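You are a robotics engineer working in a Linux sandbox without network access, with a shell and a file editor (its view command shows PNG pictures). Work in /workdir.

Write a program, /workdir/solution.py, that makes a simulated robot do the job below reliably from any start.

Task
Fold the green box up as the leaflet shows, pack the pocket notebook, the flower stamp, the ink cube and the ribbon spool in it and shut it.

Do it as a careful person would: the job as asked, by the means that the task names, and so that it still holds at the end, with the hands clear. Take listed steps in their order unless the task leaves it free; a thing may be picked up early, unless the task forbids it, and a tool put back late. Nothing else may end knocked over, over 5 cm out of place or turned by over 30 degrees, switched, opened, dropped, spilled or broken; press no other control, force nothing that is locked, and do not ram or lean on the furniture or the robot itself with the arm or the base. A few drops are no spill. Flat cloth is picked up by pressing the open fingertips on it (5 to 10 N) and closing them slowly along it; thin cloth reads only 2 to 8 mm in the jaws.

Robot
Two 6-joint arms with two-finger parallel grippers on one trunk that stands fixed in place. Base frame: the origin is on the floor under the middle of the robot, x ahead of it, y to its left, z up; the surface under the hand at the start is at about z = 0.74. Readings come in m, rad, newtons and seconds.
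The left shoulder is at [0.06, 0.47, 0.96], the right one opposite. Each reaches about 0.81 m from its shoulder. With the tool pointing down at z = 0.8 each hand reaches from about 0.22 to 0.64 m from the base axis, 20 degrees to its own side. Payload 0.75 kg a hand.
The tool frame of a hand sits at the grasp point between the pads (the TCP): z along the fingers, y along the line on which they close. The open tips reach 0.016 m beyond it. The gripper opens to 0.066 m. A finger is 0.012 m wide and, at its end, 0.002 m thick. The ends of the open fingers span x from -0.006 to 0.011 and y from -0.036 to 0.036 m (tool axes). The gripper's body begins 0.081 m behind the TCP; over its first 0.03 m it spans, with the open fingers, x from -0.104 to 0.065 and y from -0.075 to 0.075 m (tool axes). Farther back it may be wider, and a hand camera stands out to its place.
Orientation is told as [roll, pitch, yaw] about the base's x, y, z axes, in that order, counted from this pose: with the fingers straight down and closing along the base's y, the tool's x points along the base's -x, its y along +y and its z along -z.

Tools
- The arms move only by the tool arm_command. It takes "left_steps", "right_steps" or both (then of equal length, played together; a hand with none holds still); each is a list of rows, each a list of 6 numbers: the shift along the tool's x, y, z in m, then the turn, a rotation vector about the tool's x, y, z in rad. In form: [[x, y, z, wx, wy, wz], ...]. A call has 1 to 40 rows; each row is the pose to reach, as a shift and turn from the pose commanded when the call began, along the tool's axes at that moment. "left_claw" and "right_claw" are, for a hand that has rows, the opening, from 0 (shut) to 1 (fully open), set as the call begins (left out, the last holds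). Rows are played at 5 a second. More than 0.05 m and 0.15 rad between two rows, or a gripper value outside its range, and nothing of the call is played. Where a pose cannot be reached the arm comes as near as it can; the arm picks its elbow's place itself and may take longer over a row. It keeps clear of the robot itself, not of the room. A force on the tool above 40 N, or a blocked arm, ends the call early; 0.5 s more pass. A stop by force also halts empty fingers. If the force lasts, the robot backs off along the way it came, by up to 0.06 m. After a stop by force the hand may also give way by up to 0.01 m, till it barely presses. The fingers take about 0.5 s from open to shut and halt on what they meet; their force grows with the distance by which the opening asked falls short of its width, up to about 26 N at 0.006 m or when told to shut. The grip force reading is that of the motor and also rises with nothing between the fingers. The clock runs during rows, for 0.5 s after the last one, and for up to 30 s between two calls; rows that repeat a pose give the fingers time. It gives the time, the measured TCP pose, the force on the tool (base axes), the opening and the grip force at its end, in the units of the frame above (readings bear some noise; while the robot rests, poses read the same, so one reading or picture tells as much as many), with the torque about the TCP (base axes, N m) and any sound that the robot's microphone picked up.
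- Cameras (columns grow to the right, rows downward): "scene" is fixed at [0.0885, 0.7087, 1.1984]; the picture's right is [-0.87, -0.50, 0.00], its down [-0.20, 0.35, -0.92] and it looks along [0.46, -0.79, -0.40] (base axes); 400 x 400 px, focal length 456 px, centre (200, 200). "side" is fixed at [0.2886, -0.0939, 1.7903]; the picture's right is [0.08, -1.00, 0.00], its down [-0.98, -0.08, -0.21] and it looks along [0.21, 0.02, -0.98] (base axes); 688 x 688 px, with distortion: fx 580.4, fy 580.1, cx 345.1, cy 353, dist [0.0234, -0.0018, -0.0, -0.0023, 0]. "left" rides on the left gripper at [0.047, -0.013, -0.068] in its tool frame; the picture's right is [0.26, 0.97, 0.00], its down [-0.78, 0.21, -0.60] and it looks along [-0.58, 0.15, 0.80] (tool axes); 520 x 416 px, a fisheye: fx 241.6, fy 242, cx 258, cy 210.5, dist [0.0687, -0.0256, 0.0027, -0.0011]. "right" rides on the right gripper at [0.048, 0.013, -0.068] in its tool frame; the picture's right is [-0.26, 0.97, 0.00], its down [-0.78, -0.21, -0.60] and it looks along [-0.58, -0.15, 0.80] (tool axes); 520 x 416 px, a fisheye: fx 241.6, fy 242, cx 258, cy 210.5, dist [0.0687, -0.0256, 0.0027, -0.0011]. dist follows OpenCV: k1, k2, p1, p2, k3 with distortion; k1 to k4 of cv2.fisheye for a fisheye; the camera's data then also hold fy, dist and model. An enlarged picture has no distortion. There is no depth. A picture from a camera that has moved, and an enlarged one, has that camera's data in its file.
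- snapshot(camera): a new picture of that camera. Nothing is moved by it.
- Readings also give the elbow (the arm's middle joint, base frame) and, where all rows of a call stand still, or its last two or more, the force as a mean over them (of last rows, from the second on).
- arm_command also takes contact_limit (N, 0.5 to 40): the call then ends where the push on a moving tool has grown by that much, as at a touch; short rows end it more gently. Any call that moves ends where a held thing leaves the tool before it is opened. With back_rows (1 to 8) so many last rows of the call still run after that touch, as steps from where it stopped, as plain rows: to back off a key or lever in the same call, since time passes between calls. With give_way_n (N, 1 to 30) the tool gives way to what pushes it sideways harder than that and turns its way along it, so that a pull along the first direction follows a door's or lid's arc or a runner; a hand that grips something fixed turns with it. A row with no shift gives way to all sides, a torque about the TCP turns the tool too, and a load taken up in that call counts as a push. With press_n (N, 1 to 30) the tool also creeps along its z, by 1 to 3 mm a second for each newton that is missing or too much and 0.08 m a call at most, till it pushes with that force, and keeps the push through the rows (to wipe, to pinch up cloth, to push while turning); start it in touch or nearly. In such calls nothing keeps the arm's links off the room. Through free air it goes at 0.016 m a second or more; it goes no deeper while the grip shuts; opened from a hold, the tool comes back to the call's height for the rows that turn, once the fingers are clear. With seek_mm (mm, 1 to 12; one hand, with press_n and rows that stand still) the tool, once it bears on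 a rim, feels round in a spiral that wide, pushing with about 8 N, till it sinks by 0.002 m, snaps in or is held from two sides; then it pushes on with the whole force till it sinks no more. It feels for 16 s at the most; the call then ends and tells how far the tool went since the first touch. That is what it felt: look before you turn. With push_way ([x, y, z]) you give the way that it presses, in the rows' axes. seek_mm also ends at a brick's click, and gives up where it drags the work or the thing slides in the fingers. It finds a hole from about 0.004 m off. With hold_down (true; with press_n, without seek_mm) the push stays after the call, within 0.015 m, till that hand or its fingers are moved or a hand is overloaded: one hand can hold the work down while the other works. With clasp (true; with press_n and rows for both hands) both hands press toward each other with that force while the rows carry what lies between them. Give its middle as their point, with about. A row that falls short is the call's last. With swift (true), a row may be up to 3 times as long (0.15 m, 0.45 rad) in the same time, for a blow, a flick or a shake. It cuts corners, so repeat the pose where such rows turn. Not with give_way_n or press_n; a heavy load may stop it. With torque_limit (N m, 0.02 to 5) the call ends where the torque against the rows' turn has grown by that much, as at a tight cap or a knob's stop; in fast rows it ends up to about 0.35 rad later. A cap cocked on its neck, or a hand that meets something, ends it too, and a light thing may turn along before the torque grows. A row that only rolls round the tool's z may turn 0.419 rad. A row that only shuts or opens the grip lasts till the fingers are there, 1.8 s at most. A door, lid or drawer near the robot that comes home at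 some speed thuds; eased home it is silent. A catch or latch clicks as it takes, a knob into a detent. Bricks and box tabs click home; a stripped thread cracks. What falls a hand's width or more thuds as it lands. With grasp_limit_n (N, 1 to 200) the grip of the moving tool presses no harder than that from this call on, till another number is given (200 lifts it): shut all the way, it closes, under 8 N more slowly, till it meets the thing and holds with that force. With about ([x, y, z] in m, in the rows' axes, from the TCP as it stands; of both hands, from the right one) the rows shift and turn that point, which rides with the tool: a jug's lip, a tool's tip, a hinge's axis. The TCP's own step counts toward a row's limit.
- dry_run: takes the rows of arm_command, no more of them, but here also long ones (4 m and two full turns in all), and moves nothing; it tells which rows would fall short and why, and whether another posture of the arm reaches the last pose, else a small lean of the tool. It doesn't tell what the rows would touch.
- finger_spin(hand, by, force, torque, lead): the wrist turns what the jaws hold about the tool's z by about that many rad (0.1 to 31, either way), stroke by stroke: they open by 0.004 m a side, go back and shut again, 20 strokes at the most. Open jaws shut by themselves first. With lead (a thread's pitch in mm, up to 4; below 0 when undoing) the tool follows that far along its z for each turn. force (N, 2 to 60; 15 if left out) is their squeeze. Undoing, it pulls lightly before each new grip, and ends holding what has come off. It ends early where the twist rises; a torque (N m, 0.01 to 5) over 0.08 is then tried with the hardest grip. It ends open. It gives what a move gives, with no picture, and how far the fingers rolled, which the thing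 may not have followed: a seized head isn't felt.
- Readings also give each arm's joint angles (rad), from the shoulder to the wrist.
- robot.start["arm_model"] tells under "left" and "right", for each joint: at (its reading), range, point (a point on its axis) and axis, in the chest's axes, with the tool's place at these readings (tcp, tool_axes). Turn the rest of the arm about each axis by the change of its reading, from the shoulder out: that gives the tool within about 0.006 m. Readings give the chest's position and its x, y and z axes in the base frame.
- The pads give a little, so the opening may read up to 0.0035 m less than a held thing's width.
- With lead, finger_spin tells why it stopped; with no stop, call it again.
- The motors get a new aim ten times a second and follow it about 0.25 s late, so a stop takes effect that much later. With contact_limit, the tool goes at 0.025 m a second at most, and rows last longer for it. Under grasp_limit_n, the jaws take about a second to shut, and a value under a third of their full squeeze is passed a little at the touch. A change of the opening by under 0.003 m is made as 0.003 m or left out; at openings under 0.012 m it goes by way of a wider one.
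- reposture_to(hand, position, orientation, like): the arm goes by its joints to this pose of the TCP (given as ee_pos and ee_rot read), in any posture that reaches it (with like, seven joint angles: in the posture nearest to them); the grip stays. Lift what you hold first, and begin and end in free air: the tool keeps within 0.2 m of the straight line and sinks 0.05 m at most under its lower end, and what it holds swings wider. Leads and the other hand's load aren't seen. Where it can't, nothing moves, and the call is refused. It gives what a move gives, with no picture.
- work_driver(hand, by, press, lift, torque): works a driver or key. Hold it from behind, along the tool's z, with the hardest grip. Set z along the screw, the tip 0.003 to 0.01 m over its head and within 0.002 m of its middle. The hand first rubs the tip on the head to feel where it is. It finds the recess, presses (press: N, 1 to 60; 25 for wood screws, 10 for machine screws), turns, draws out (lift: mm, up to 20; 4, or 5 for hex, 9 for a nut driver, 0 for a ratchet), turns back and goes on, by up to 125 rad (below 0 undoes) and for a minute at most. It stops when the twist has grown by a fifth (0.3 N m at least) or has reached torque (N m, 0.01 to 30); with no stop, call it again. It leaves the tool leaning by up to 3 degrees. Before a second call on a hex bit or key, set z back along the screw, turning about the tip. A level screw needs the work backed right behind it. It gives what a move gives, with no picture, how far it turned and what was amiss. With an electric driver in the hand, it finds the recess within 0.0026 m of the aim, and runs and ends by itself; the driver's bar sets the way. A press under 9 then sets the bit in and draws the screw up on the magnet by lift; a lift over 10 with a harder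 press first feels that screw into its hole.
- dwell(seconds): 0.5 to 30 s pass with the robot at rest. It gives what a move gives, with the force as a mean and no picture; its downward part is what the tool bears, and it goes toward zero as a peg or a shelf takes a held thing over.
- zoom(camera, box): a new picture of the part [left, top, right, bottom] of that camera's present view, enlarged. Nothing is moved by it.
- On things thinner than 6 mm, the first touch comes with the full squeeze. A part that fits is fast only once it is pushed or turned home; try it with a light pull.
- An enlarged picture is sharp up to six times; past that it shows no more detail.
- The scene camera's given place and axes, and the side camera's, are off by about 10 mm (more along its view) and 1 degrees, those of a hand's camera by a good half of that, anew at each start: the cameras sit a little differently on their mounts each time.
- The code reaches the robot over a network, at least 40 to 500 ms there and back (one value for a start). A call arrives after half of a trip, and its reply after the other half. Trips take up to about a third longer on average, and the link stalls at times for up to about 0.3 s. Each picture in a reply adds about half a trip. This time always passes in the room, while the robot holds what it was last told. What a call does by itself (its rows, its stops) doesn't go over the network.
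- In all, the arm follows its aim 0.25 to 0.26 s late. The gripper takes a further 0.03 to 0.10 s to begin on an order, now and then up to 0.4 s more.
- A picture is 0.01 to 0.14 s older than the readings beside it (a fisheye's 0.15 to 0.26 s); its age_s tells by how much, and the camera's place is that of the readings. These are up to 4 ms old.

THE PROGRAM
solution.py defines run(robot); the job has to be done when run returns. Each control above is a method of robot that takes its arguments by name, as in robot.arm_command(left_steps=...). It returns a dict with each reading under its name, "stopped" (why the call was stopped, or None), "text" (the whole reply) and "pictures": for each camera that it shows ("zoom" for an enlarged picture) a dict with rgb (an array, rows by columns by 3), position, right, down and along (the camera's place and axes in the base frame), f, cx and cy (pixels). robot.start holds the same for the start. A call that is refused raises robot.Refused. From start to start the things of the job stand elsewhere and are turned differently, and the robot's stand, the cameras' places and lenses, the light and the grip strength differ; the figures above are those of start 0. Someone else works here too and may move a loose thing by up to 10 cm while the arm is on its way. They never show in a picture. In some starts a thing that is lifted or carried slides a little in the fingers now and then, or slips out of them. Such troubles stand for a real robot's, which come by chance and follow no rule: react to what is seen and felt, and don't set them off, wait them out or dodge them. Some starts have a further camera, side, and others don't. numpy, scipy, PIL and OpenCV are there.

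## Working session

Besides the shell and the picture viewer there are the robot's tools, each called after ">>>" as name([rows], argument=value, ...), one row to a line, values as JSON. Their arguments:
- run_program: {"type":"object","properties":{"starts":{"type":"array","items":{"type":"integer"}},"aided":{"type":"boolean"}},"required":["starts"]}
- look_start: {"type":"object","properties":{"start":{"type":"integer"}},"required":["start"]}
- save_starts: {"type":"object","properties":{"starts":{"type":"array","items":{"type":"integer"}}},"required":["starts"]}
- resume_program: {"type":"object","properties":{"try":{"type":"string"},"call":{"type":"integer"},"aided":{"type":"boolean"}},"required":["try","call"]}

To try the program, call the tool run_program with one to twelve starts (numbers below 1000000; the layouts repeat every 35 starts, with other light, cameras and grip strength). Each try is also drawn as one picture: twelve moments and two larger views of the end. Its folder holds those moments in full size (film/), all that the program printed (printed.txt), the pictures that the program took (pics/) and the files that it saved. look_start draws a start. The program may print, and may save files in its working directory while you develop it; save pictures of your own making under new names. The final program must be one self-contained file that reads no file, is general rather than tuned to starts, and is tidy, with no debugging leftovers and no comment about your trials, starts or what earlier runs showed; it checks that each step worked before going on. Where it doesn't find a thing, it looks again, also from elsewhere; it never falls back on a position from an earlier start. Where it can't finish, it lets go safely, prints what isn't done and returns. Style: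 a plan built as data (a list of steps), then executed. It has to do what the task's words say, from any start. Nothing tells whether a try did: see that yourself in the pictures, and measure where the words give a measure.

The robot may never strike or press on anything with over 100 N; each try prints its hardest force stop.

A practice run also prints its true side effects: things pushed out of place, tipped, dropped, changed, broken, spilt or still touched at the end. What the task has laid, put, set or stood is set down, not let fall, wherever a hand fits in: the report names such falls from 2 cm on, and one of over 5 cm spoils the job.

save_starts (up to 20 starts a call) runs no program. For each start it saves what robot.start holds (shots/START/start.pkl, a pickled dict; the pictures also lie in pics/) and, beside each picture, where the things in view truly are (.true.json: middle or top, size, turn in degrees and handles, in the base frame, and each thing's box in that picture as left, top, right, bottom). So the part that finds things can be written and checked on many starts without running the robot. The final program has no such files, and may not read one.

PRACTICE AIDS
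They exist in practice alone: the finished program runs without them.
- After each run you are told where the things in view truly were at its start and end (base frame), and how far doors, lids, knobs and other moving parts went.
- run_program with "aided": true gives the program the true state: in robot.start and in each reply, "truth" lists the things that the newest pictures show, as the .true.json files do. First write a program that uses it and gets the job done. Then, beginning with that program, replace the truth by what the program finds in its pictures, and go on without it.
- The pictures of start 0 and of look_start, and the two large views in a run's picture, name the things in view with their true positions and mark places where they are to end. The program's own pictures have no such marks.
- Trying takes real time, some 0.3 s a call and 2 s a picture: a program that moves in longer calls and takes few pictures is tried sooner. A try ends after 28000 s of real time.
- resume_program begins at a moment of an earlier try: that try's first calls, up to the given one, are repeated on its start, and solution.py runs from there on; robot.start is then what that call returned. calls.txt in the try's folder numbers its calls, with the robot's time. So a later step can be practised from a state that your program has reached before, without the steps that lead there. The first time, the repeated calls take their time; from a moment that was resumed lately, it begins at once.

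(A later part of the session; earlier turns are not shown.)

```bash
cd /workdir; cat $(ls -d runs/* | tail -1)/printed.txt | cut -c1-250 | head -20
```

```text
   [4]  [0.487, -0.109, 0.741] -0.6 tilt 0 {}
   pick 0.51 {'h': 'right', 's': -20, 'lean': -25, 'flip': 0}
   [19] pinch left side r0 -2.4 |down F22 tq-0.4 A-6 w12 g1 |sq F24 tq-0.4 A-1 w3 g10 |10 F28 tq-0.8 A-3 w3 g9 |top F26 tq-0.4 A-1 w-2 g11 [0.493, -0.109, 0.746] -2.5 tilt 2 {'ls': 22.3, 'bw': 1.1}
   [22] clamp w 0.002 [0.492, -0.108, 0.743] -2.2 tilt 1 {'ls': 88.0}
   [24] moved [0.398, -0.102, 0.743] -4.1 tilt 1 {'ls': 87.7, 'rs': 1.0}
   [26] bent [0.399, -0.103, 0.742] -3.5 tilt 0 {'ls': 114.9, 'rbe': 1.0}
   [31] let go [0.402, -0.106, 0.742] -4.4 tilt 0 {'ls': 66.1}
   pick 1.0 {'h': 'right', 's': 0, 'lean': 0, 'flip': 0}
   [37] cross 60.0 0.0582 g 0.0 F 19.4 [0.401, -0.106, 0.741] -4.4 tilt 0 {'ls': 68.6}
   [39] cross 50.0 0.0482 g 0.0 F 20.5 [0.402, -0.106, 0.741] -4.9 tilt 0 {'ls': 87.1}
   [41] cross 40.0 0.0376 g 0.1 F 21.8 [0.402, -0.106, 0.741] -4.7 tilt 0 {'ls': 99.1}
   [43] cross 28.7 0.0264 g 0.1 F 22.8 [0.402, -0.106, 0.741] -4.7 tilt 0 {'ls': 111.8}
   [45] cross 17.4 0.016 g 0.2 F 24.4 [0.403, -0.106, 0.741] -4.6 tilt 0 {'ls': 126.0}
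  TEXT 47 ['stopped in row 1 (right hand): the force on the tool passed its limit at 40 N (the readings are from after the stop); the commanded pose is now the measured one']
STOPPED stopped in row 1 (right hand): the force on the tool passed its limit at 40 N (the readings are from after the stop); the commanded pose is now the measured one
   [52] cross done [0.424, -0.101, 0.741] -2.8 tilt 0 {'ls': 74.6}
   [54]  [0.424, -0.101, 0.741] -2.8 tilt 0 {'ls': 74.6}
   pick 0.77 {'h': 'right', 's': 40, 'lean': 15, 'flip': 0}
   [70] pinch right side r0 -2.4 |down F22 tq0.4 A-5 w11 g0 |sq F25 tq-0.8 A-2 w5 g10 |10 F11 tq-0.6 A-6 w3 g9 |top F21 tq-0.2 A-5 w-12 g0 [0.42, -0.102, 0.744] -4.1 tilt 1 {'rs': 10.1, 'ls': 74.3}
   [81] pinch right side r0 -3.0 |down F24 tq-0.9 A-7 w12 g1 |sq F27 tq-0.9 A-6 w5 g8 |10 F11 tq-0.4 A-3 w-1 g8 |top F23 tq-0.5 A-5 w-4 g8 [0.414, -0.104, 0.744] -4.3 tilt 2 {'rs': 27.4, 'ls': 74.2}
```

```bash
cd /workdir; ls; ls dev; cat dev/lib.py
```

```text
dev
pics
runs
shots
solution.py
start0
__pycache__
cal0.pkl
cal1.py
cal2.py
cal3.py
cal4.py
ctr
exp.py
exp2.py
fing.py
geo.py
head.py
idn.py
lib.py
m.png
m2.png
mont.py
rect.py
tab.py
tab2.py
vis.py
import numpy as np, cv2, pickle, time
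from scipy.spatial.transform import Rotation as Rot
np.set_printoptions(precision=4,suppress=True,linewidth=200)
HANDS=('left','right')
DOWN=np.diag([-1.,1,-1])
def unit(v): v=np.array(v,float); return v/np.linalg.norm(v)
def rv(v): return Rot.from_rotvec(v).as_matrix()
def log(R): return Rot.from_matrix(R).as_rotvec()
def pose(p,R):
    T=np.eye(4); T[:3,:3]=R; T[:3,3]=p; return T
def inv(T): return pose(-T[:3,:3].T@T[:3,3],T[:3,:3].T)
def frame(z,y):
    z=unit(z); x=unit(np.cross(y,z)); return np.stack([x,np.cross(z,x),z],1)
def read_pose(r,h): return pose(r[h+'_ee_pos'],Rot.from_euler('xyz',r[h+'_ee_rot']).as_matrix()@DOWN)
def blend(A,B,t): return pose(A[:3,3]+t*(B[:3,3]-A[:3,3]),A[:3,:3]@rv(t*log(A[:3,:3].T@B[:3,:3])))
def shifted(T,d): T=T.copy(); T[:3,3]+=d; return T
SH={'left':np.array([.06,.47,.96]),'right':np.array([.06,-.47,.96])}
class Bot:
    def __init__(s,robot,cmd=None):
        s.r=robot; s.last=robot.start; s.cmd=cmd or {h:read_pose(robot.start,h) for h in HANDS}; s.n=0; s.truth={}
        s.note(robot.start)
    def note(s,r):
        for t in (r.get('truth') or []): s.truth[t['name']]=t
    def call(s,name,**k):
        r=getattr(s.r,name)(**k); s.n+=1
        if 'left_ee_pos' in r: s.last=r
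        s.note(r); return r
    def at(s,h): return read_pose(s.last,h)
    def move(s,left=None,right=None,step=0.03,turn=0.12,hold=0,**k):
        goals={h:(g if isinstance(g,list) else [g]) for h,g in (('left',left),('right',right)) if g is not None}
        rows={h:[] for h in goals}; prev={h:s.cmd[h] for h in goals}
        for i in range(max(map(len,goals.values()))):
            nx={h:g[min(i,len(g)-1)] for h,g in goals.items()}
            n=max(1,*[int(np.ceil(max(np.linalg.norm(nx[h][:3,3]-prev[h][:3,3])/step,np.linalg.norm(log(prev[h][:3,:3].T@nx[h][:3,:3]))/turn))) for h in goals])
            for h in goals: rows[h]+=[blend(prev[h],nx[h],(j+1)/n) for j in range(n)]
            prev=nx
        for h in goals: rows[h]+=[rows[h][-1]]*hold
        N=len(next(iter(rows.values())))
        for a in range(0,N,40):
            kw=dict(k)
            for h in goals:
                I=inv(s.cmd[h]); kw[h+'_steps']=[[*map(float,(I@T)[:3,3]),*map(float,log((I@T)[:3,:3]))] for T in rows[h][a:a+40]]
            r=s.call('arm_command',**kw)
            if r['stopped']:
                print('STOPPED',r['stopped'])
                for h in goals: s.cmd[h]=s.at(h)
                return r
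            for h in goals: s.cmd[h]=rows[h][a:a+40][-1]
        return r
    def repose(s,h,T,**k):
        r=s.call('reposture_to',hand=h,position=T[:3,3].tolist(),orientation=Rot.from_matrix(T[:3,:3]@DOWN).as_euler('xyz').tolist(),**k); s.cmd[h]=T; return r
    def show(s,tag=''):
        for h in HANDS:
            A=s.at(h); print(f'[{s.n}] {tag} {h} at',A[:3,3],'err mm',np.round((A[:3,3]-s.cmd[h][:3,3])*1e3,1),'deg',np.round(np.degrees(log(A[:3,:3]@s.cmd[h][:3,:3].T)),1),'F',s.last[h+'_force'],'w',s.last[h+'_width'],'q',s.last[h+'_joint angles'])
    def snap(s,c): return s.call('snapshot',camera=c)['pictures'][c]
    def zoom_at(s,cam,name,P,size):
        d=np.array(P)-cam['position']; z=d@cam['along']; u=cam['cx']+cam['f']*(d@cam['right'])/z; v=cam['cy']+cam['f']*(d@cam['down'])/z
        w=cam['f']*size/z/2; W=cam['rgb'].shape[1]; H=cam['rgb'].shape[0]; w=min(w,W/2,H/2)
        u=np.clip(u,w,W-w); v=np.clip(v,w,H-w)
        return s.call('zoom',camera=name,box=[int(u-w),int(v-w),int(u+w),int(v+w)])['pictures']['zoom']
    def angles(s): return {k.replace('green box ',''):t['now'] for k,t in s.truth.items() if 'now' in t}
SG={'left':-1.,'right':1.}
L1=np.hypot(.06,.3); A1=np.arctan2(.06,.3); L2=.3; L3=.1997
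LO=np.array([-3.054,-1.815,0.035,-3.054,-1.8326,-3.054]); HI=np.array([3.054,1.2217,3.1067,3.054,2.199,3.054])
def Rz(a): c,s=np.cos(a),np.sin(a); return np.array([[c,-s,0],[s,c,0],[0,0,1.]])
def Ry(a): c,s=np.cos(a),np.sin(a); return np.array([[c,0,s],[0,1.,0],[-s,0,c]])
def Rx(a): c,s=np.cos(a),np.sin(a); return np.array([[1.,0,0],[0,c,-s],[0,s,c]])
def fk(h,q):
    g=SG[h]; Z=Rz(g*q[0]); F=Z@Ry(q[1]+q[2]); R=F@Rz(g*q[3])@Ry(q[4])@Rz(g*q[5])
    return pose(SH[h]+L1*(Z@Ry(q[1]+A1))[:,2]+L2*F[:,2]+L3*R[:,2],R)
def ik(h,T,margin=0.05):
    g=SG[h]; d=T[:3,3]-L3*T[:3,2]-SH[h]; r=np.hypot(d[0],d[1]); c=(d@d-L1**2-L2**2)/(2*L1*L2)
    if abs(c)>0.985: return None
    e=np.arccos(c); up=np.arctan2(r,d[2])-np.arctan2(L2*np.sin(e),L1+L2*c); psi=np.arctan2(d[1],d[0])
    M=(Rz(psi)@Ry(up+e)).T@T[:3,:3]
    q=np.array([g*psi,up-A1,e+A1,g*np.arctan2(M[1,2],M[0,2]),np.arccos(np.clip(M[2,2],-1,1)),g*np.arctan2(M[2,1],-M[2,0])])
    return q if (q>LO+margin).all() and (q<HI-margin).all() else None
def qread(r,h): return np.delete(np.array(r[h+'_joint angles']),2)
def jpath(h,A,B,n=None):
    a,b=ik(h,A,0),ik(h,B,0); n=n or max(2,int(np.abs(a-b).max()/0.1)+1)
    return [fk(h,a+(b-a)*(i+1)/n) for i in range(n)]
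TIP=np.array([0.0035,0,0.016])
def tip_pose(p,z,y,off=(0,0,0)):
    R=frame(z,y); return pose(np.array(p)-R@(TIP+off),R)
class CBot(Bot):
    def __init__(s,robot,cal,cmd=None): super().__init__(robot,cmd); s.cal=cal; s.bias={h:np.zeros(3) for h in HANDS}
    def true(s,h,A=None):
        c=s.cal[h]; return c['base']@fk(h,ik(h,s.at(h) if A is None else A,-1)+c['dq'])@c['tool']
    def toread(s,h,T):
        c=s.cal[h]; q=ik(h,inv(c['base'])@T@inv(c['tool']),-1)
        assert q is not None,('unreachable',h,T)
        return fk(h,q-c['dq'])
    def tip(s,h,off=(0,0,0)): T=s.true(h); return T[:3,3]+T[:3,:3]@(TIP+off)
    def go(s,left=None,right=None,**k):
        g={h:[s.toread(h,shifted(T,s.bias[h])) for T in (p if isinstance(p,list) else [p])] for h,p in (('left',left),('right',right)) if p is not None}
        return s.move(**g,**k)
    def fly(s,left=None,right=None,**k):
        g={h:s.toread(h,T) for h,T in (('left',left),('right',right)) if T is not None}
        n=max(len(jpath(h,s.cmd[h],T)) for h,T in g.items())
        for h in g: s.bias[h]=np.zeros(3)
        return s.move(**{h:jpath(h,s.cmd[h],T,n) for h,T in g.items()},step=0.045,turn=0.14,**k)
    def settle(s,h,T,n=3,axes=(1,1,1)):
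        for i in range(n):
            e=(T[:3,3]-s.true(h)[:3,3])*axes
            if np.linalg.norm(e)<0.0008: break
            s.bias[h]=s.bias[h]+e; s.go(**{h:T},hold=1)
    def rep(s,tag,B,hands=HANDS):
        o=f'[{s.n}] {tag}'
        for h in hands: o+=f" {h[0]}:tip {np.round((inv(B)@[*s.tip(h),1])[:3]*1e3,1)} F {s.last[h+'_force']} w {s.last[h+'_width']}"
        print(o)
    def state(s,cam='side',size=0.45,P=None):
        s.truth={}
        if P is None: s.snap(cam)
        else: s.zoom_at(s.r.start['pictures'][cam] if 'pictures' in s.r.start and cam in s.r.start['pictures'] else s.cams[cam],cam,P,size)
        b=s.truth.get('green box',{})
        print(f'   [{s.n}]',b.get('centre'),b.get('yaw'),b.get('tilt'),{k:v for k,v in s.angles().items() if abs(v)>0.4})
def chain(h,q):
    g=SG[h]; Z=Rz(g*q[0]); F=Z@Ry(q[1]+q[2]); G=F@Rz(g*q[3]); R=G@Ry(q[4])@Rz(g*q[5])
    E=SH[h]+L1*(Z@Ry(q[1]+A1))[:,2]; W=E+L2*F[:,2]
    ax=np.array([[0,0,g],Z[:,1],Z[:,1],g*F[:,2],G[:,1],g*R[:,2]]); pt=np.array([SH[h],SH[h],E,W,W,W])
    return ax,pt,E,W,R
def grav(h,q):
    ax,pt,E,W,R=chain(h,q)
    m=np.array([.79,.32,.41,.12,.6]); P=np.array([SH[h]+0.68*(E-SH[h]),E+0.35*(W-E),E+0.85*(W-E),W+0.046*R[:,2],W+0.10*R[:,2]-0.025*R[:,0]])
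    d=P[None]-pt[:,None]; t=9.81*m*(ax[:,1:2]*d[...,0]-ax[:,0:1]*d[...,1])
    return (t*(np.arange(1,6)[None]>=np.arange(6)[:,None])).sum(1)
def jacv(h,q):
    ax,pt,E,W,R=chain(h,q); return np.cross(ax,W+(L3+.016)*R[:,2]-pt).T
SAG=np.array([0,2.7,1.3,23,9,20])*1e-3; BAND=np.array([1.2,1.0,7,2.7,3.3,2.2])*1e-3; BANDG=np.array([0,1.7,0,0,0,0])*1e-3
COMP=np.array([8,4,4,23,9,20])*1e-3
STD=('clock','chest','stops so far')+tuple(h+k for h in HANDS for k in ('_ee_','_force','_wrist','_width','_gripper','_joint','_elbow',' joints allow'))
class JBot(CBot):
    def __init__(s,robot,cal,state=None):
        super().__init__(robot,cal); s.log=[]; s.saved={}
        s.q={h:qread(robot.start,h) for h in HANDS}; s.dir={h:np.zeros(6) for h in HANDS}; s.trim={h:np.zeros(6) for h in HANDS}; s.F={h:np.zeros(3) for h in HANDS}
        s.cams=robot.start.get('pictures')
        if state: s.__dict__.update(state)
    def save(s,name):
        pickle.dump({k:getattr(s,k) for k in ('q','dir','trim','F','cmd','n','cams')},open(f'state_{name}.pkl','wb')); print('SAVED',name,s.n)
    def call(s,name,**k):
        r=super().call(name,**k)
        ex=[l for l in r['text'].split('\n') if not l.startswith(STD)]
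        if ex and name not in('zoom','snapshot'): print('  TEXT',s.n,ex)
        return r
    def true(s,h,q=None):
        c=s.cal[h]; return c['base']@fk(h,(qread(s.last,h) if q is None else q)+c['dq'])@c['tool']
    def joints(s,h,T):
        c=s.cal[h]; q=ik(h,inv(c['base'])@T@inv(c['tool']),-1)
        assert q is not None,('unreachable',h,T)
        q=q-c['dq']
        assert (q>LO).all() and (q<HI).all(),('limits',h,q)
        return q
    def sync(s,h,T):
        q=s.joints(h,T); s.repose(h,fk(h,q-SAG*grav(h,q))); s.q[h]=q; s.dir[h]=np.zeros(6); s.trim[h]=np.zeros(6); s.F[h]=np.zeros(3)
    def aim(s,h,q,F):
        g=grav(h,q); s.dir[h]=np.clip(s.dir[h]+(q-s.q[h])/0.003,-1,1); s.q[h]=q
        return fk(h,q-SAG*g+(BAND+BANDG*np.abs(g))*s.dir[h]+s.trim[h]+COMP*(jacv(h,q).T@F))
    def play(s,Q,F={},**k):
        rows={}
        for h,qs in Q.items():
            F1=np.array(F.get(h,s.F[h]),float); n=len(qs); rows[h]=[s.aim(h,q,s.F[h]+(F1-s.F[h])*min(1,(i+1)/min(n,3))) for i,q in enumerate(qs)]; s.F[h]=F1
        r=s.move(**rows,step=0.049,turn=0.148,**k)
        for h in Q: s.log.append((h,s.q[h],ik(h,s.cmd[h],-1),qread(s.last,h),s.dir[h],s.F[h],s.last[h+'_force'],s.last[h+'_wrist_torque']))
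        return r
    def go(s,left=None,right=None,F={},step=0.012,turn=0.07,**k):
        goals={h:(g if isinstance(g,list) else [g]) for h,g in (('left',left),('right',right)) if g is not None}
        Q={h:[] for h in goals}; prev={h:s.true(h,s.q[h]) for h in goals}
        for i in range(max(map(len,goals.values()))):
            nx={h:g[min(i,len(g)-1)] for h,g in goals.items()}
            n=max(1,*[int(np.ceil(max(np.linalg.norm(nx[h][:3,3]-prev[h][:3,3])/step,np.linalg.norm(log(prev[h][:3,:3].T@nx[h][:3,:3]))/turn))) for h in goals])
            for h in goals: Q[h]+=[s.joints(h,blend(prev[h],nx[h],(j+1)/n)) for j in range(n)]
            prev=nx
        return s.play(Q,F,**k)
    def fly(s,left=None,right=None,**k):
        g={h:s.joints(h,T) for h,T in (('left',left),('right',right)) if T is not None}
        n=max(int(np.abs(q-s.q[h]).max()/0.09)+1 for h,q in g.items())
        return s.play({h:[s.q[h]+(q-s.q[h])*(i+1)/n for i in range(n)] for h,q in g.items()},{h:np.zeros(3) for h in g},**k)
    def settle(s,h,n=3,tol=0.0012):
        for i in range(n):
            e=s.q[h]-qread(s.last,h)
            if np.linalg.norm(jacv(h,s.q[h])@e)<tol: break
            s.dir[h]=np.where(np.abs(e)>0.002,np.sign(e),s.dir[h]); s.trim[h]=s.trim[h]+0.7*e*(np.abs(e)>0.001); s.play({h:[s.q[h]]*2})
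    def claw(s,h,w,rows=4,**k): return s.play({h:[s.q[h]]*rows},**{h+'_claw':float(np.clip(w/0.066,0,1))},**k)
```

```bash
cd /workdir; cat dev/exp.py; cat solution.py
```

```text
from lib import *
import copy,os
PANELS={'left side':(None,(-86.5,0),(-1,0)),'right side':(None,(86.5,0),(1,0)),
 'left front ear':('left side',(-110.8,-78.3),(0,-1)),'right front ear':('right side',(110.8,-78.3),(0,-1)),
 'left back ear':('left side',(-110.8,78.3),(0,1)),'right back ear':('right side',(110.8,78.3),(0,1)),
 'front wall':(None,(0,-81.6),(0,-1)),'wall top':('front wall',(0,-128.6),(0,-1)),'inner wall':('wall top',(0,-135.2),(0,-1)),
 'back wall':(None,(0,81.6),(0,1)),'lid':('back wall',(0,128.6),(0,1)),'left lid wing':('lid',(-82.1,205),(-1,0)),'right lid wing':('lid',(82.1,205),(1,0)),'lid flap':('lid',(0,281.7),(0,1))}
rad=np.radians
def flat(n):
    _,p,u=PANELS[n]; u=np.array([*u,0.]); return pose([p[0]/1e3,p[1]/1e3,0],np.stack([np.cross(u,[0,0,1]),u,[0,0,1]],1))
def turn(a): return pose([0,0,0],Rx(rad(a)))
class Box:
    def __init__(s,B): s.B=B; s.a={n:0. for n in PANELS}
    def carry(s,n): return s.B if n is None else s.hinge(n)@turn(s.a[n])@inv(flat(n))
    def hinge(s,n): return s.carry(PANELS[n][0])@flat(n)
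def tool(H,p,z,y,off=(0,0,0)): return H@tip_pose(np.array(p,float)/1e3,z,y,np.array(off,float)/1e3)
FLIP=pose([2*TIP[0],0,0],Rz(np.pi))
class X(JBot):
    def __init__(s,robot,resume=None):
        cal=pickle.load(open('/workdir/dev/cal0.pkl','rb')); super().__init__(robot,cal); s.box=Box(shifted(cal['B'],[0,0,-0.0015])); s.states={}
        if resume:
            S=pickle.load(open(f'/workdir/runs/{resume[0]:03d}_start0/states.pkl','rb')); k=max(n for n in S if n<=resume[1]); s.__dict__.update(S[k]); s.n=resume[1]; s.states={n:v for n,v in S.items() if n<=k}
        s.cams=pickle.load(open('/workdir/shots/0/start.pkl','rb'))['pictures']
    def keep(s):
        s.states[s.n]=copy.deepcopy({k:getattr(s,k) for k in ('q','dir','trim','F','cmd','box')}); pickle.dump(s.states,open('states.pkl','wb'))
    def call(s,name,**k):
        r=Bot.call(s,name,**k)
        ex=[l for l in r['text'].split('\n') if not l.startswith(STD) and 'mean force' not in l]
        if ex and name not in('zoom','snapshot'): print('  TEXT',s.n,ex)
        return r
    def play(s,*a,**k):
        r=super().play(*a,**k)
        if r['stopped'] or 'out of reach' in r['text']:
            for h in a[0]: s.cmd[h]=s.at(h); s.q[h]=qread(s.last,h); s.F[h]=np.zeros(3)
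        s.keep(); return r
    def sync(s,*a): super().sync(*a); s.keep()
    def see(s,tag='',cam='scene',size=0.5,P=None):
        s.truth={}
        for c in ([cam] if isinstance(cam,str) else cam): s.zoom_at(s.cams[c],c,s.box.B[:3,3]+[0,0.03,0.03] if P is None else P,size)
        ang=s.angles(); s.box.a.update(ang); b=s.truth.get('green box',{})
        A=[];W=[]
        if b: A.append([0,0,0.]); W.append(b['centre'])
        for n in ang:
            t=s.truth['green box '+n]; p=PANELS[n][0]
            while p is not None and p in ang: p=PANELS[p][0]
            if p is None and n not in('left front ear','right front ear','left back ear','right back ear','left lid wing','right lid wing'):
                A.append((inv(s.box.B)@s.box.hinge(n))[:3,3]); W.append(t['pivot'])
        if len(A)>2:
            A=np.array(A)[:,:2]; W=np.array(W)[:,:2]; a=A-A.mean(0); w=W-W.mean(0); yaw=np.arctan2((a[:,0]*w[:,1]-a[:,1]*w[:,0]).sum(),(a*w).sum())
            s.box.B=pose([*(W.mean(0)-Rz(yaw)[:2,:2]@A.mean(0)),0.7414],Rz(yaw))
        print(f'   [{s.n}] {tag}',b.get('centre'),round(np.degrees(np.arctan2(s.box.B[1,0],s.box.B[0,0])),1),'tilt',b.get('tilt'),{''.join(w[0] for w in k.split()) if k!='lid' else k:v for k,v in ang.items() if abs(v)>0.9}); s.keep()
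    def margin(s,h,Ts):
        c=s.cal[h]; m=9; prev=None
        for T in Ts:
            q=ik(h,inv(c['base'])@T@inv(c['tool']),-9)
            if q is None: return -9
            q=q-c['dq']; m=min(m,(q-LO).min(),(HI-q).min(),q[4]*1.5,(q[2]-0.45)*0.7)
            if prev is not None and np.abs(q-prev).max()>2.5: return -8
            prev=q
        return m
    def flip(s,h,Ts):
        m=[s.margin(h,[T@F for T in Ts]) for F in (np.eye(4),FLIP)]; print('   margins',h,np.round(m,2))
        return np.eye(4) if m[0]>=m[1] else FLIP
    def where(s,tag,H,hands=HANDS): s.rep(tag,H,hands)
    def lift(s,h,d=0.09,**k): return s.go(**{h:shifted(s.true(h,s.q[h]),[0,0,d])},F={h:[0,0,0]},step=0.025,**k)
def grip(H,s,at,roll,lean,w=0,flip=0):
    """inner finger's low tip corner at (s,*at) in the hinge frame"""
    R=Rx(rad(roll))@Ry(rad(lean)); z=R@[0,0,-1]; y=R@[0,-1,0]; T=tip_pose(np.array([s,*at])/1e3,z,y,(0,w/2e3,0))
    T=shifted(T,-R@[np.sign(lean)*0.0048,0,0])
    return H@T@(FLIP if flip else np.eye(4))

import itertools
def choose(b,fn,**opts):
    best=None
    for v in itertools.product(*opts.values()):
        k=dict(zip(opts,v)); m=min(b.margin(k['h'],fn(**k)),0.3)-0.002*abs(k.get('lean',0))-0.002*abs(k.get('tilt',0))
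        if best is None or m>best[0]: best=(m,k)
    print('   choose',round(best[0],2),best[1]); return best[1]
def hover(b,h,T,up=0.1,**k):
    now=b.true(h,b.q[h])
    if now[2,3]<0.74+up: b.go(**{h:shifted(now,[0,0,0.74+up+0.02-now[2,3]])},F={h:[0,0,0]},step=0.025)
    b.fly(**{h:shifted(T,[0,0,0.74+up+0.02-T[2,3]])},**k)
def park(b,h): hover(b,h,pose([0.3,-SG[h]*0.42,0.9],Rz(SG[h]*0.0)@DOWN),0.18)
def side_path(H,L,h,s,lean,flip):
    return [grip(H,s,(-6,60),0,lean,50,flip)]+[grip(H,s,(-6,1.5),t,lean,50,flip) for t in (-3,20,42)]+[grip(H,s,(-15,20),42,lean,0,flip),grip(H,s,(-38,1.5),35,lean,66,flip)]
def raise_panel(b,h,name,s,lean,flip,L=47,S=10,press=15,passes=(25,42),d=6):
    for top in passes:
        H=b.box.hinge(name); a=rad(b.box.a[name]); w=L*np.cos(a)+d+6
        P=lambda th,w,z=1.5:grip(H,s,(-d,z+th*.04),th,lean,w,flip)
        r0=-2 if a<0.08 else 0
        b.go(**{h:P(r0,w,7),h+'_claw':w/66},F={h:[0,0,0]}); b.settle(h)
        b.go(**{h:P(r0,w)},F={h:[0,0,-press]},hold=2); b.claw(h,0,4,grasp_limit_n=S); w=b.last[h+'_width']*1e3
        b.go(**{h:[P(t,w) for t in np.linspace(r0,top,5)[1:]]},turn=0.1,hold=4); w1=b.last[h+'_width']*1e3
        b.go(**{h:P(top,w+8,3),h+'_claw':(w+8)/66},F={h:[0,0,0]},hold=1); b.see(f'{name} w {w:.1f} {w1:.1f}')
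    H=b.box.hinge(name); a=rad(b.box.a[name]); w0=L*np.cos(a); hb=L*np.sin(a)
    b.go(**{h:grip(H,s,(-2,1.5),-3,lean,w0+8,flip),h+'_claw':(w0+8)/66})
    path=[grip(H,s,(L*np.cos(t)-hb/np.tan(t)/2,L*np.sin(t)-hb+3),0,lean,0,flip) for t in np.linspace(a,np.pi/2,7)]
    b.go(**{h:path,h+'_claw':0},grasp_limit_n=200,hold=2); b.see(f'clamp w {b.last[h+"_width"]}')
    return L-hb
def overfold(b,h,name,s,lean,flip,r,a0,a1,P=3,hold=1):
    H=b.box.hinge(name)
    b.go(**{h:[grip(H,s,(r*np.cos(rad(t)),r*np.sin(rad(t))),t-90,lean,0,flip) for t in np.linspace(a0,a1,6)]},F={h:[0,0,-P]},hold=hold)
def cross(b,h,name,s,lean,flip,goal,d=38,roll=35,L=47,wait=10):
    H=b.box.hinge(name); P=lambda w,z=1.5:grip(H,s,(-d,z+1.5),roll,lean,w,flip)
    b.go(**{h:[P(66,25),P(66,4)],h+'_claw':1},F={h:[0,0,0]}); b.go(**{h:P(66)},F={h:[0,0,-14]},hold=1); b.see('cross ready')
    g=rad(goal); wend=(d*np.sin(g)+3)/np.sin(g-rad(roll))
    for w in np.linspace(66,wend,6)[1:]:
        b.go(**{h:P(w),h+'_claw':w/66},hold=1); b.see(f'cross {w:.1f} {b.last[h+"_width"]}')
    b.call('dwell',seconds=wait)
    for w in np.linspace(wend,66,4)[1:]: b.go(**{h:P(w),h+'_claw':w/66},F={h:[0,0,-6]})
    b.go(**{h:P(66,30)},F={h:[0,0,0]}); b.see('cross done')
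SIZE={'ear':(21,56),'side':(78,47),'front wall':(88,47),'inner wall':(81,45),'back wall':(86,47),'lid':(82,153),'wing':(60,39),'flap':(70,39)}
def size(n): return SIZE.get(n) or SIZE[n.split()[-1]]
def lean_R(h,p,lean,spin=0,az=0):
    d=np.array(p[:2])-SH[h][:2]; return Rz(np.arctan2(d[1],d[0])+rad(az))@Ry(-rad(lean))@DOWN@Rz(rad(spin))
def fingers(w=0,which=(-1,1)):
    L=np.arange(0,0.06,0.001); P=[]
    for s in which:
        for y in (w/2+0.095*L,w/2+0.0027+0.398*L):
            for f in np.linspace(0,1,4): P.append(np.stack([(1-f)*(-0.00125-0.35*L)+f*(0.0083+0.215*L),s*y,0.016-L],1))
    return np.concatenate(P)
def push_pose(H,n,a,s,r,R,w=0,which=(-1,1),gap=0):
    Pn=H@turn(a); off=TIP+[0,np.mean(which)*w/2,0]; T=pose((Pn@[s/1e3,r/1e3,0,1])[:3]-R@off,R)
    M=inv(Pn)@T; P=fingers(w,which)@M[:3,:3].T+M[:3,3]; hw,L=size(n)
    ok=(np.abs(P[:,0])<hw/1e3)&(P[:,1]<L/1e3)&(P[:,1]>0)
    return shifted(T,-Pn[:3,2]*(P[ok,2].max()+0.0015+gap/1e3))
def tipat(p,R): return pose(np.array(p)-R@TIP,R)
def hold(b,h,xy,force=14,leans=(25,30,35)):
    p=(b.box.B@[xy[0]/1e3,xy[1]/1e3,0.0015,1])[:3]
    fn=lambda h,lean:[tipat(p+[0,0,0.0048*np.sin(rad(lean))+z],lean_R(h,p,lean)) for z in (0.08,0.004,0)]
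    k=choose(b,fn,h=[h],lean=leans); T=fn(**k)
    hover(b,h,T[0],**{h+'_claw':0}); b.go(**{h:T[1]},step=0.02); b.go(**{h:T[2]},F={h:[0,0,-force]},hold=1)
def ear(b,h,n,goal=140,wait=10):
    H=b.box.hinge(n); up=np.sign(H[2,0]); s=up*8
    def fn(h,lean,spin):
        R=lean_R(h,H[:3,3],lean,spin); return [push_pose(H,n,0,s,36,R,gap=12)]+[push_pose(H,n,a,s,36,R) for a in np.linspace(0,goal,15)]
    k=choose(b,fn,h=[h],lean=(10,15,20,25,30,36,42),spin=(0,)); T=fn(**k)
    hover(b,h,T[0],0.08,**{h+'_claw':0}); b.go(**{h:T[0]},step=0.02); b.go(**{h:T[1:]}); b.see(n,cam='side'); b.call('dwell',seconds=wait)
    b.go(**{h:T[-2:6:-1]}); b.lift(h,0.06); b.see('free',cam='side')
def posed(box,**a):
    c=copy.deepcopy(box); c.a.update({k.replace('_',' '):v for k,v in a.items()}); return c
def jaws(H,s,B,roll,w,lean=0,flip=0):
    """outer finger's inner tip edge at B=(u,n) of the hinge frame"""
    r=rad(roll); return grip(H,s,(B[0]-w*np.cos(r),B[1]-w*np.sin(r)),roll,lean,w,flip)
def balls(h,T,w=66):
    c=1 if h=='right' else -1
    S=[(x,s*(w/2+y),z,r) for s in(-1,1) for x,y,z,r in((3,3,10,6),(2,6,-5,10),(0,10,-22,16),(0,14,-42,22),(0,15,-66,24))]
    S+=[(12,y,-94,27) for y in(-58,-30,0,30,58)]+[(0,0,-118,36),(0,0,-160,32),(0,0,-200,42),(-85,0,-92,33),(-55,0,-110,26),(60,c*13,-76,18),(42,c*13,-88,14)]
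    S=np.array(S,float)/1e3; P=S[:,:3]@T[:3,:3].T+T[:3,3]; q=ik(h,T,-9)
    if q is None: return P,S[:,3]
    _,_,E,W,_=chain(h,q); A=np.array([W+(E-W)*t for t in np.linspace(.17,1,6)])
    return np.r_[P,A],np.r_[S[:,3],[.045]*6]
def gap(a,b): return (np.linalg.norm(a[0][:,None]-b[0][None],axis=2)-a[1][:,None]-b[1][None]).min()
def hold2(b,h,xys,others,force=14,leans=(25,30,35,40)):
    o=[balls('left' if h=='right' else 'right',T) for T in others]; best=None
    for xy,lean,spin,az in itertools.product(xys,leans,range(0,360,45),(-30,0,30)):
        p=(b.box.B@[xy[0]/1e3,xy[1]/1e3,0.0015,1])[:3]; R=lean_R(h,p,lean,spin,az); low=(fingers()@R.T)[:,2].min()-(R@TIP)[2]
        T=[tipat(p+[0,0,z-low],R) for z in (0.08,0.004,0)]; m=min(b.margin(h,T),0.25); B=balls(h,T[2],0)
        g=min([gap(B,x) for x in o]+[0.04]); fl=(B[0][:,2]-B[1])[10:].min()-0.74
        sc=min(m/0.25,g/0.03,(fl-0.03)/0.03)-lean*0.002
        if best is None or sc>best[0]: best=(sc,T,xy,lean,spin,az,m,g,fl)
    print('   hold',np.round(best[0],2),best[2:]); T=best[1]
    hover(b,h,T[0],**{h+'_claw':0}); b.go(**{h:T[1]},step=0.02); b.go(**{h:T[2]},F={h:[0,0,-force]},hold=1)
import sys
sys.path.insert(0,'/workdir/dev')
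from exp2 import *
def run(robot):
    b=X(robot); h='right'
    for x in HANDS: b.sync(x,pose([0.3,-SG[x]*0.42,0.98],DOWN))
    a=raise_it(b,h,'left side',47,(-20,0,20)); r=clamp(b,*a)
    G=inv(b.box.B)@b.true(h,b.q[h]); b.box.B=pose([0.395,-0.10,0.7414],Rz(rad(-3))); b.go(right=b.box.B@G,step=0.008); b.see('moved')
    bend(b,*a,r); cross2(b,h,'left side',47,152,(-20,0,20))
    a=raise_it(b,h,'right side',47,(-20,0,20,40)); r=clamp(b,*a); bend(b,*a,r); cross2(b,h,'right side',47,152,(-20,0,20,40)); park(b,h); b.see(cam=['side','scene'])
```

```bash
cd /workdir; cat dev/exp2.py
```

```text
from exp import *
OTHER={'left':'right','right':'left'}
RECT={'left side':(78.3,47),'right side':(78.3,47),'left front ear':(21,59.5),'right front ear':(21,59.5),'left back ear':(21,54),'right back ear':(21,54),'front wall':(88,47),'wall top':(83.5,6.6),'inner wall':(82,47.6),'back wall':(86.5,47),'lid':(82,153),'left lid wing':(62,39.2),'right lid wing':(62,39.2),'lid flap':(72,38.8)}
def panel_gap(box,P,r,skip=()):
    g=9
    for n,(hw,L) in RECT.items():
        if n in skip: continue
        M=inv(box.hinge(n)@turn(box.a[n])); p=P@M[:3,:3].T+M[:3,3]
        g=min(g,(np.linalg.norm(p-np.clip(p,[-hw/1e3,0,-.0015],[hw/1e3,L/1e3,.0015]),axis=1)-r).min())
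    return g
def score(b,h,Ts,box=None,other=True):
    m=b.margin(h,Ts)
    if m<0: return m-1
    o=balls(OTHER[h],b.true(OTHER[h],b.q[OTHER[h]]),20); g=9
    for T in Ts:
        P,r=balls(h,T,40); body=slice(10,None)
        g=min(g,(P[body,2]-r[body]).min()-0.745,panel_gap(box or b.box,P[body],r[body]),(np.linalg.norm(np.maximum(P[:,[0,2]]-[0.18,0.835],0),axis=1)-r).min())
        if other: g=min(g,gap((P,r),o))
    return min(m/0.25,g/0.02,1)
def pick(b,fn,box=None,**opts):
    best=None
    for v in itertools.product(*opts.values()):
        k=dict(zip(opts,v)); m=score(b,k['h'],fn(**k),box)-0.012*abs(k.get('lean',0))-0.001*abs(k.get('s',0))
        if best is None or m>best[0]: best=(m,k)
    print('   pick',round(best[0],2),best[1]); return best[1]
def over(b,h,T,up=0.11,**k):
    hover(b,h,T,up,**k); b.sync(h,b.true(h,b.q[h]))
def pinch(b,h,n,s,lean,flip,L,top=46,S=10,press=18,d=7,r0=-2.4,child=None):
    H=b.box.hinge(n); a=b.box.a[n]+(b.box.a[child] if child else 0); w=L*np.cos(rad(a))+d+5; P=lambda th,w,z=1.5:grip(H,s,(-d,z+max(th,0)*.02),th,lean,w,flip); o=f'pinch {n} r0 {r0:.1f}'
    def note(t):
        nonlocal o; F=np.array(b.last[h+'_force']); M=inv(H)@b.true(h); y=M[:3,1]*np.sign(M[1,1]); A=M[:3,3]+M[:3,:3]@TIP-y*b.last[h+'_width']/2
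        o+=f" |{t} F{F[2]:.0f} tq{H[:3,0]@b.last[h+'_wrist_torque']:.1f} A{A[1]*1e3:.0f} w{b.last[h+'_width']*1e3-L:.0f} g{b.last[h+'_gripper_force']:.0f}"
    if a>4: r0=-1
    b.go(**{h:P(r0,w,7),h+'_claw':w/66},F={h:[0,0,0]}); b.settle(h)
    b.go(**{h:P(r0,w)},step=0.002,F={h:[0,0,-3]}); b.go(**{h:P(r0,w)},hold=2,F={h:[0,0,-press*.6]}); b.go(**{h:P(r0,w)},hold=2,F={h:[0,0,-press]}); note('down')
    b.claw(h,(L*np.cos(rad(a))-10)/1e3,4,grasp_limit_n=S); note('sq'); w0=min(b.last[h+'_width']*1e3,w-5)
    b.go(**{h:[P(t,w0) for t in [*np.linspace(r0,1,10)[1:],3,6,10]]}); note('10')
    b.go(**{h:[P(t,w0-t*0.05) for t in np.linspace(10,top,8)[1:]]},turn=0.1,hold=12); note('top')
    b.go(**{h:P(top,min(66,w+3),5),h+'_claw':min(1,(w+3)/66)},F={h:[0,0,0]},hold=1); b.see(o,cam=['side','scene'])
def clamp(b,h,n,s,lean,flip,L):
    H=b.box.hinge(n); a=rad(b.box.a[n]); w0=L*np.cos(a); hb=L*np.sin(a)
    b.go(**{h:[grip(H,s,(-9,6),20,lean,w0+18,flip),grip(H,s,(-2,2.5),-2,lean,w0+10,flip)],h+'_claw':(w0+10)/66})
    path=[grip(H,s,(L*np.cos(t)-hb/np.tan(t)/2,L*np.sin(t)-hb+2),0,lean,0,flip) for t in np.linspace(a,np.pi/2,7)]
    b.go(**{h:path,h+'_claw':0},grasp_limit_n=200,hold=2); b.see(f'clamp w {b.last[h+"_width"]}')
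    return L-hb+2
def bend(b,h,n,s,lean,flip,L,r,top=116):
    H=b.box.hinge(n); P=lambda t:grip(H,s,(r*np.cos(rad(t)),r*np.sin(rad(t))),t-90,lean,0,flip)
    b.go(**{h:[P(t) for t in np.linspace(90,top,4)]},F={h:[0,0,-3]},hold=25); b.see('bent')
    b.go(**{h:[P(t) for t in np.linspace(top,72,6)]},F={h:[0,0,0]}); b.claw(h,0.03); b.lift(h,0.04); b.see('let go',cam=['side','scene'])
def cross_w(g,d,roll): g=rad(g); return (d*np.sin(g)+1.5*(1+np.cos(g))+2.7*max(0,-np.cos(g-rad(roll))))/np.sin(g-rad(roll))
def cross2(b,h,n,L,goal,ss,d=30,wait=12):
    H=b.box.hinge(n); wend=cross_w(goal,d,35); path=[(8,66),(22,60),(33,50),(35,40),(35,(40+wend)/2),(35,wend)]
    Q=lambda h,s,lean,flip:[grip(H,s,(-d,60),8,lean,66,flip)]+[grip(H,s,(-d,1.5+r*.04),r,lean,w,flip) for r,w in path]
    k=pick(b,Q,h=[h],s=ss,lean=(-25,-15,-8,0,8,15,25),flip=(0,1)); T=Q(**k)
    over(b,h,T[0],0.08,**{h+'_claw':1}); b.go(**{h:[T[0],shifted(T[1],[0,0,0.004])]}); b.go(**{h:T[1]},step=0.002,F={h:[0,0,-14]},hold=1)
    for P,(r,w) in zip(T[2:],path[1:]): b.go(**{h:P,h+'_claw':w/66},hold=1,grasp_limit_n=200); b.see(f'cross {w:.1f} {b.last[h+"_width"]} g {b.last[h+"_gripper_force"]} F {b.last[h+"_force"][2]}',cam='side')
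    b.call('dwell',seconds=wait)
    for P,(r,w) in zip(T[-2:2:-1],path[-2:1:-1]): b.go(**{h:P,h+'_claw':w/66},F={h:[0,0,-8]})
    P=grip(H,k['s'],(-d,6),30,k['lean'],62,k['flip']); b.go(**{h:[P,shifted(P,-0.02*P[:3,2]+[0,0,0.05])],h+'_claw':62/66},F={h:[0,0,0]}); b.see('cross done',cam=['side','scene'])
def fold_keys(b,n,L):
    H=b.box.hinge(n)
    return lambda h,s,lean,flip:[grip(H,s,(-9,90),0,lean,50,flip)]+[grip(H,s,(-9,1.5),t,lean,58,flip) for t in (-3,20,46)]+[grip(H,s,(0,L-15),0,lean,0,flip),grip(H,s,(-14,29),26,lean,0,flip)]
def raise_it(b,h,n,L,ss,child=None):
    b.see(cam=['side','scene']); k=pick(b,lambda **k:fold_keys(b,n,L)(**k),h=[h],s=ss,lean=(-25,-15,-8,0,8,15,25),flip=(0,1)); a=(h,n,k['s'],k['lean'],k['flip'],L)
    over(b,h,fold_keys(b,n,L)(**k)[0]); ang=lambda:b.box.a[n]+(b.box.a[child] if child else 0)
    for i in range(5):
        if ang()>16: break
        pinch(b,*a,r0=(-2.4,-3,-1.6)[i%3],child=child)
    assert ang()>15
    return a
def sweep(b,h,n,goal=143,wait=10):
    H=b.box.hinge(n); s=np.sign(H[2,0])*8
    def fn(h,lean,spin,az):
        R=lean_R(h,H[:3,3],lean,spin,az); return [push_pose(H,n,0,s,36,R,gap=12)]+[push_pose(H,n,a,s,36,R) for a in np.linspace(0,goal,15)]
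    k=pick(b,lambda **k:fn(**k)[::5],h=[h],lean=(0,10,20,28,36),spin=(0,90,180,270),az=(0,)); T=fn(**k)
    over(b,h,T[0],0.08,**{h+'_claw':0}); b.go(**{h:T[0]},step=0.02); b.go(**{h:T[1:]}); b.see(n,cam=['side','scene']); b.call('dwell',seconds=wait)
    b.go(**{h:T[-2:6:-1]}); b.lift(h,0.06); b.see('free',cam=['side','scene'])
```

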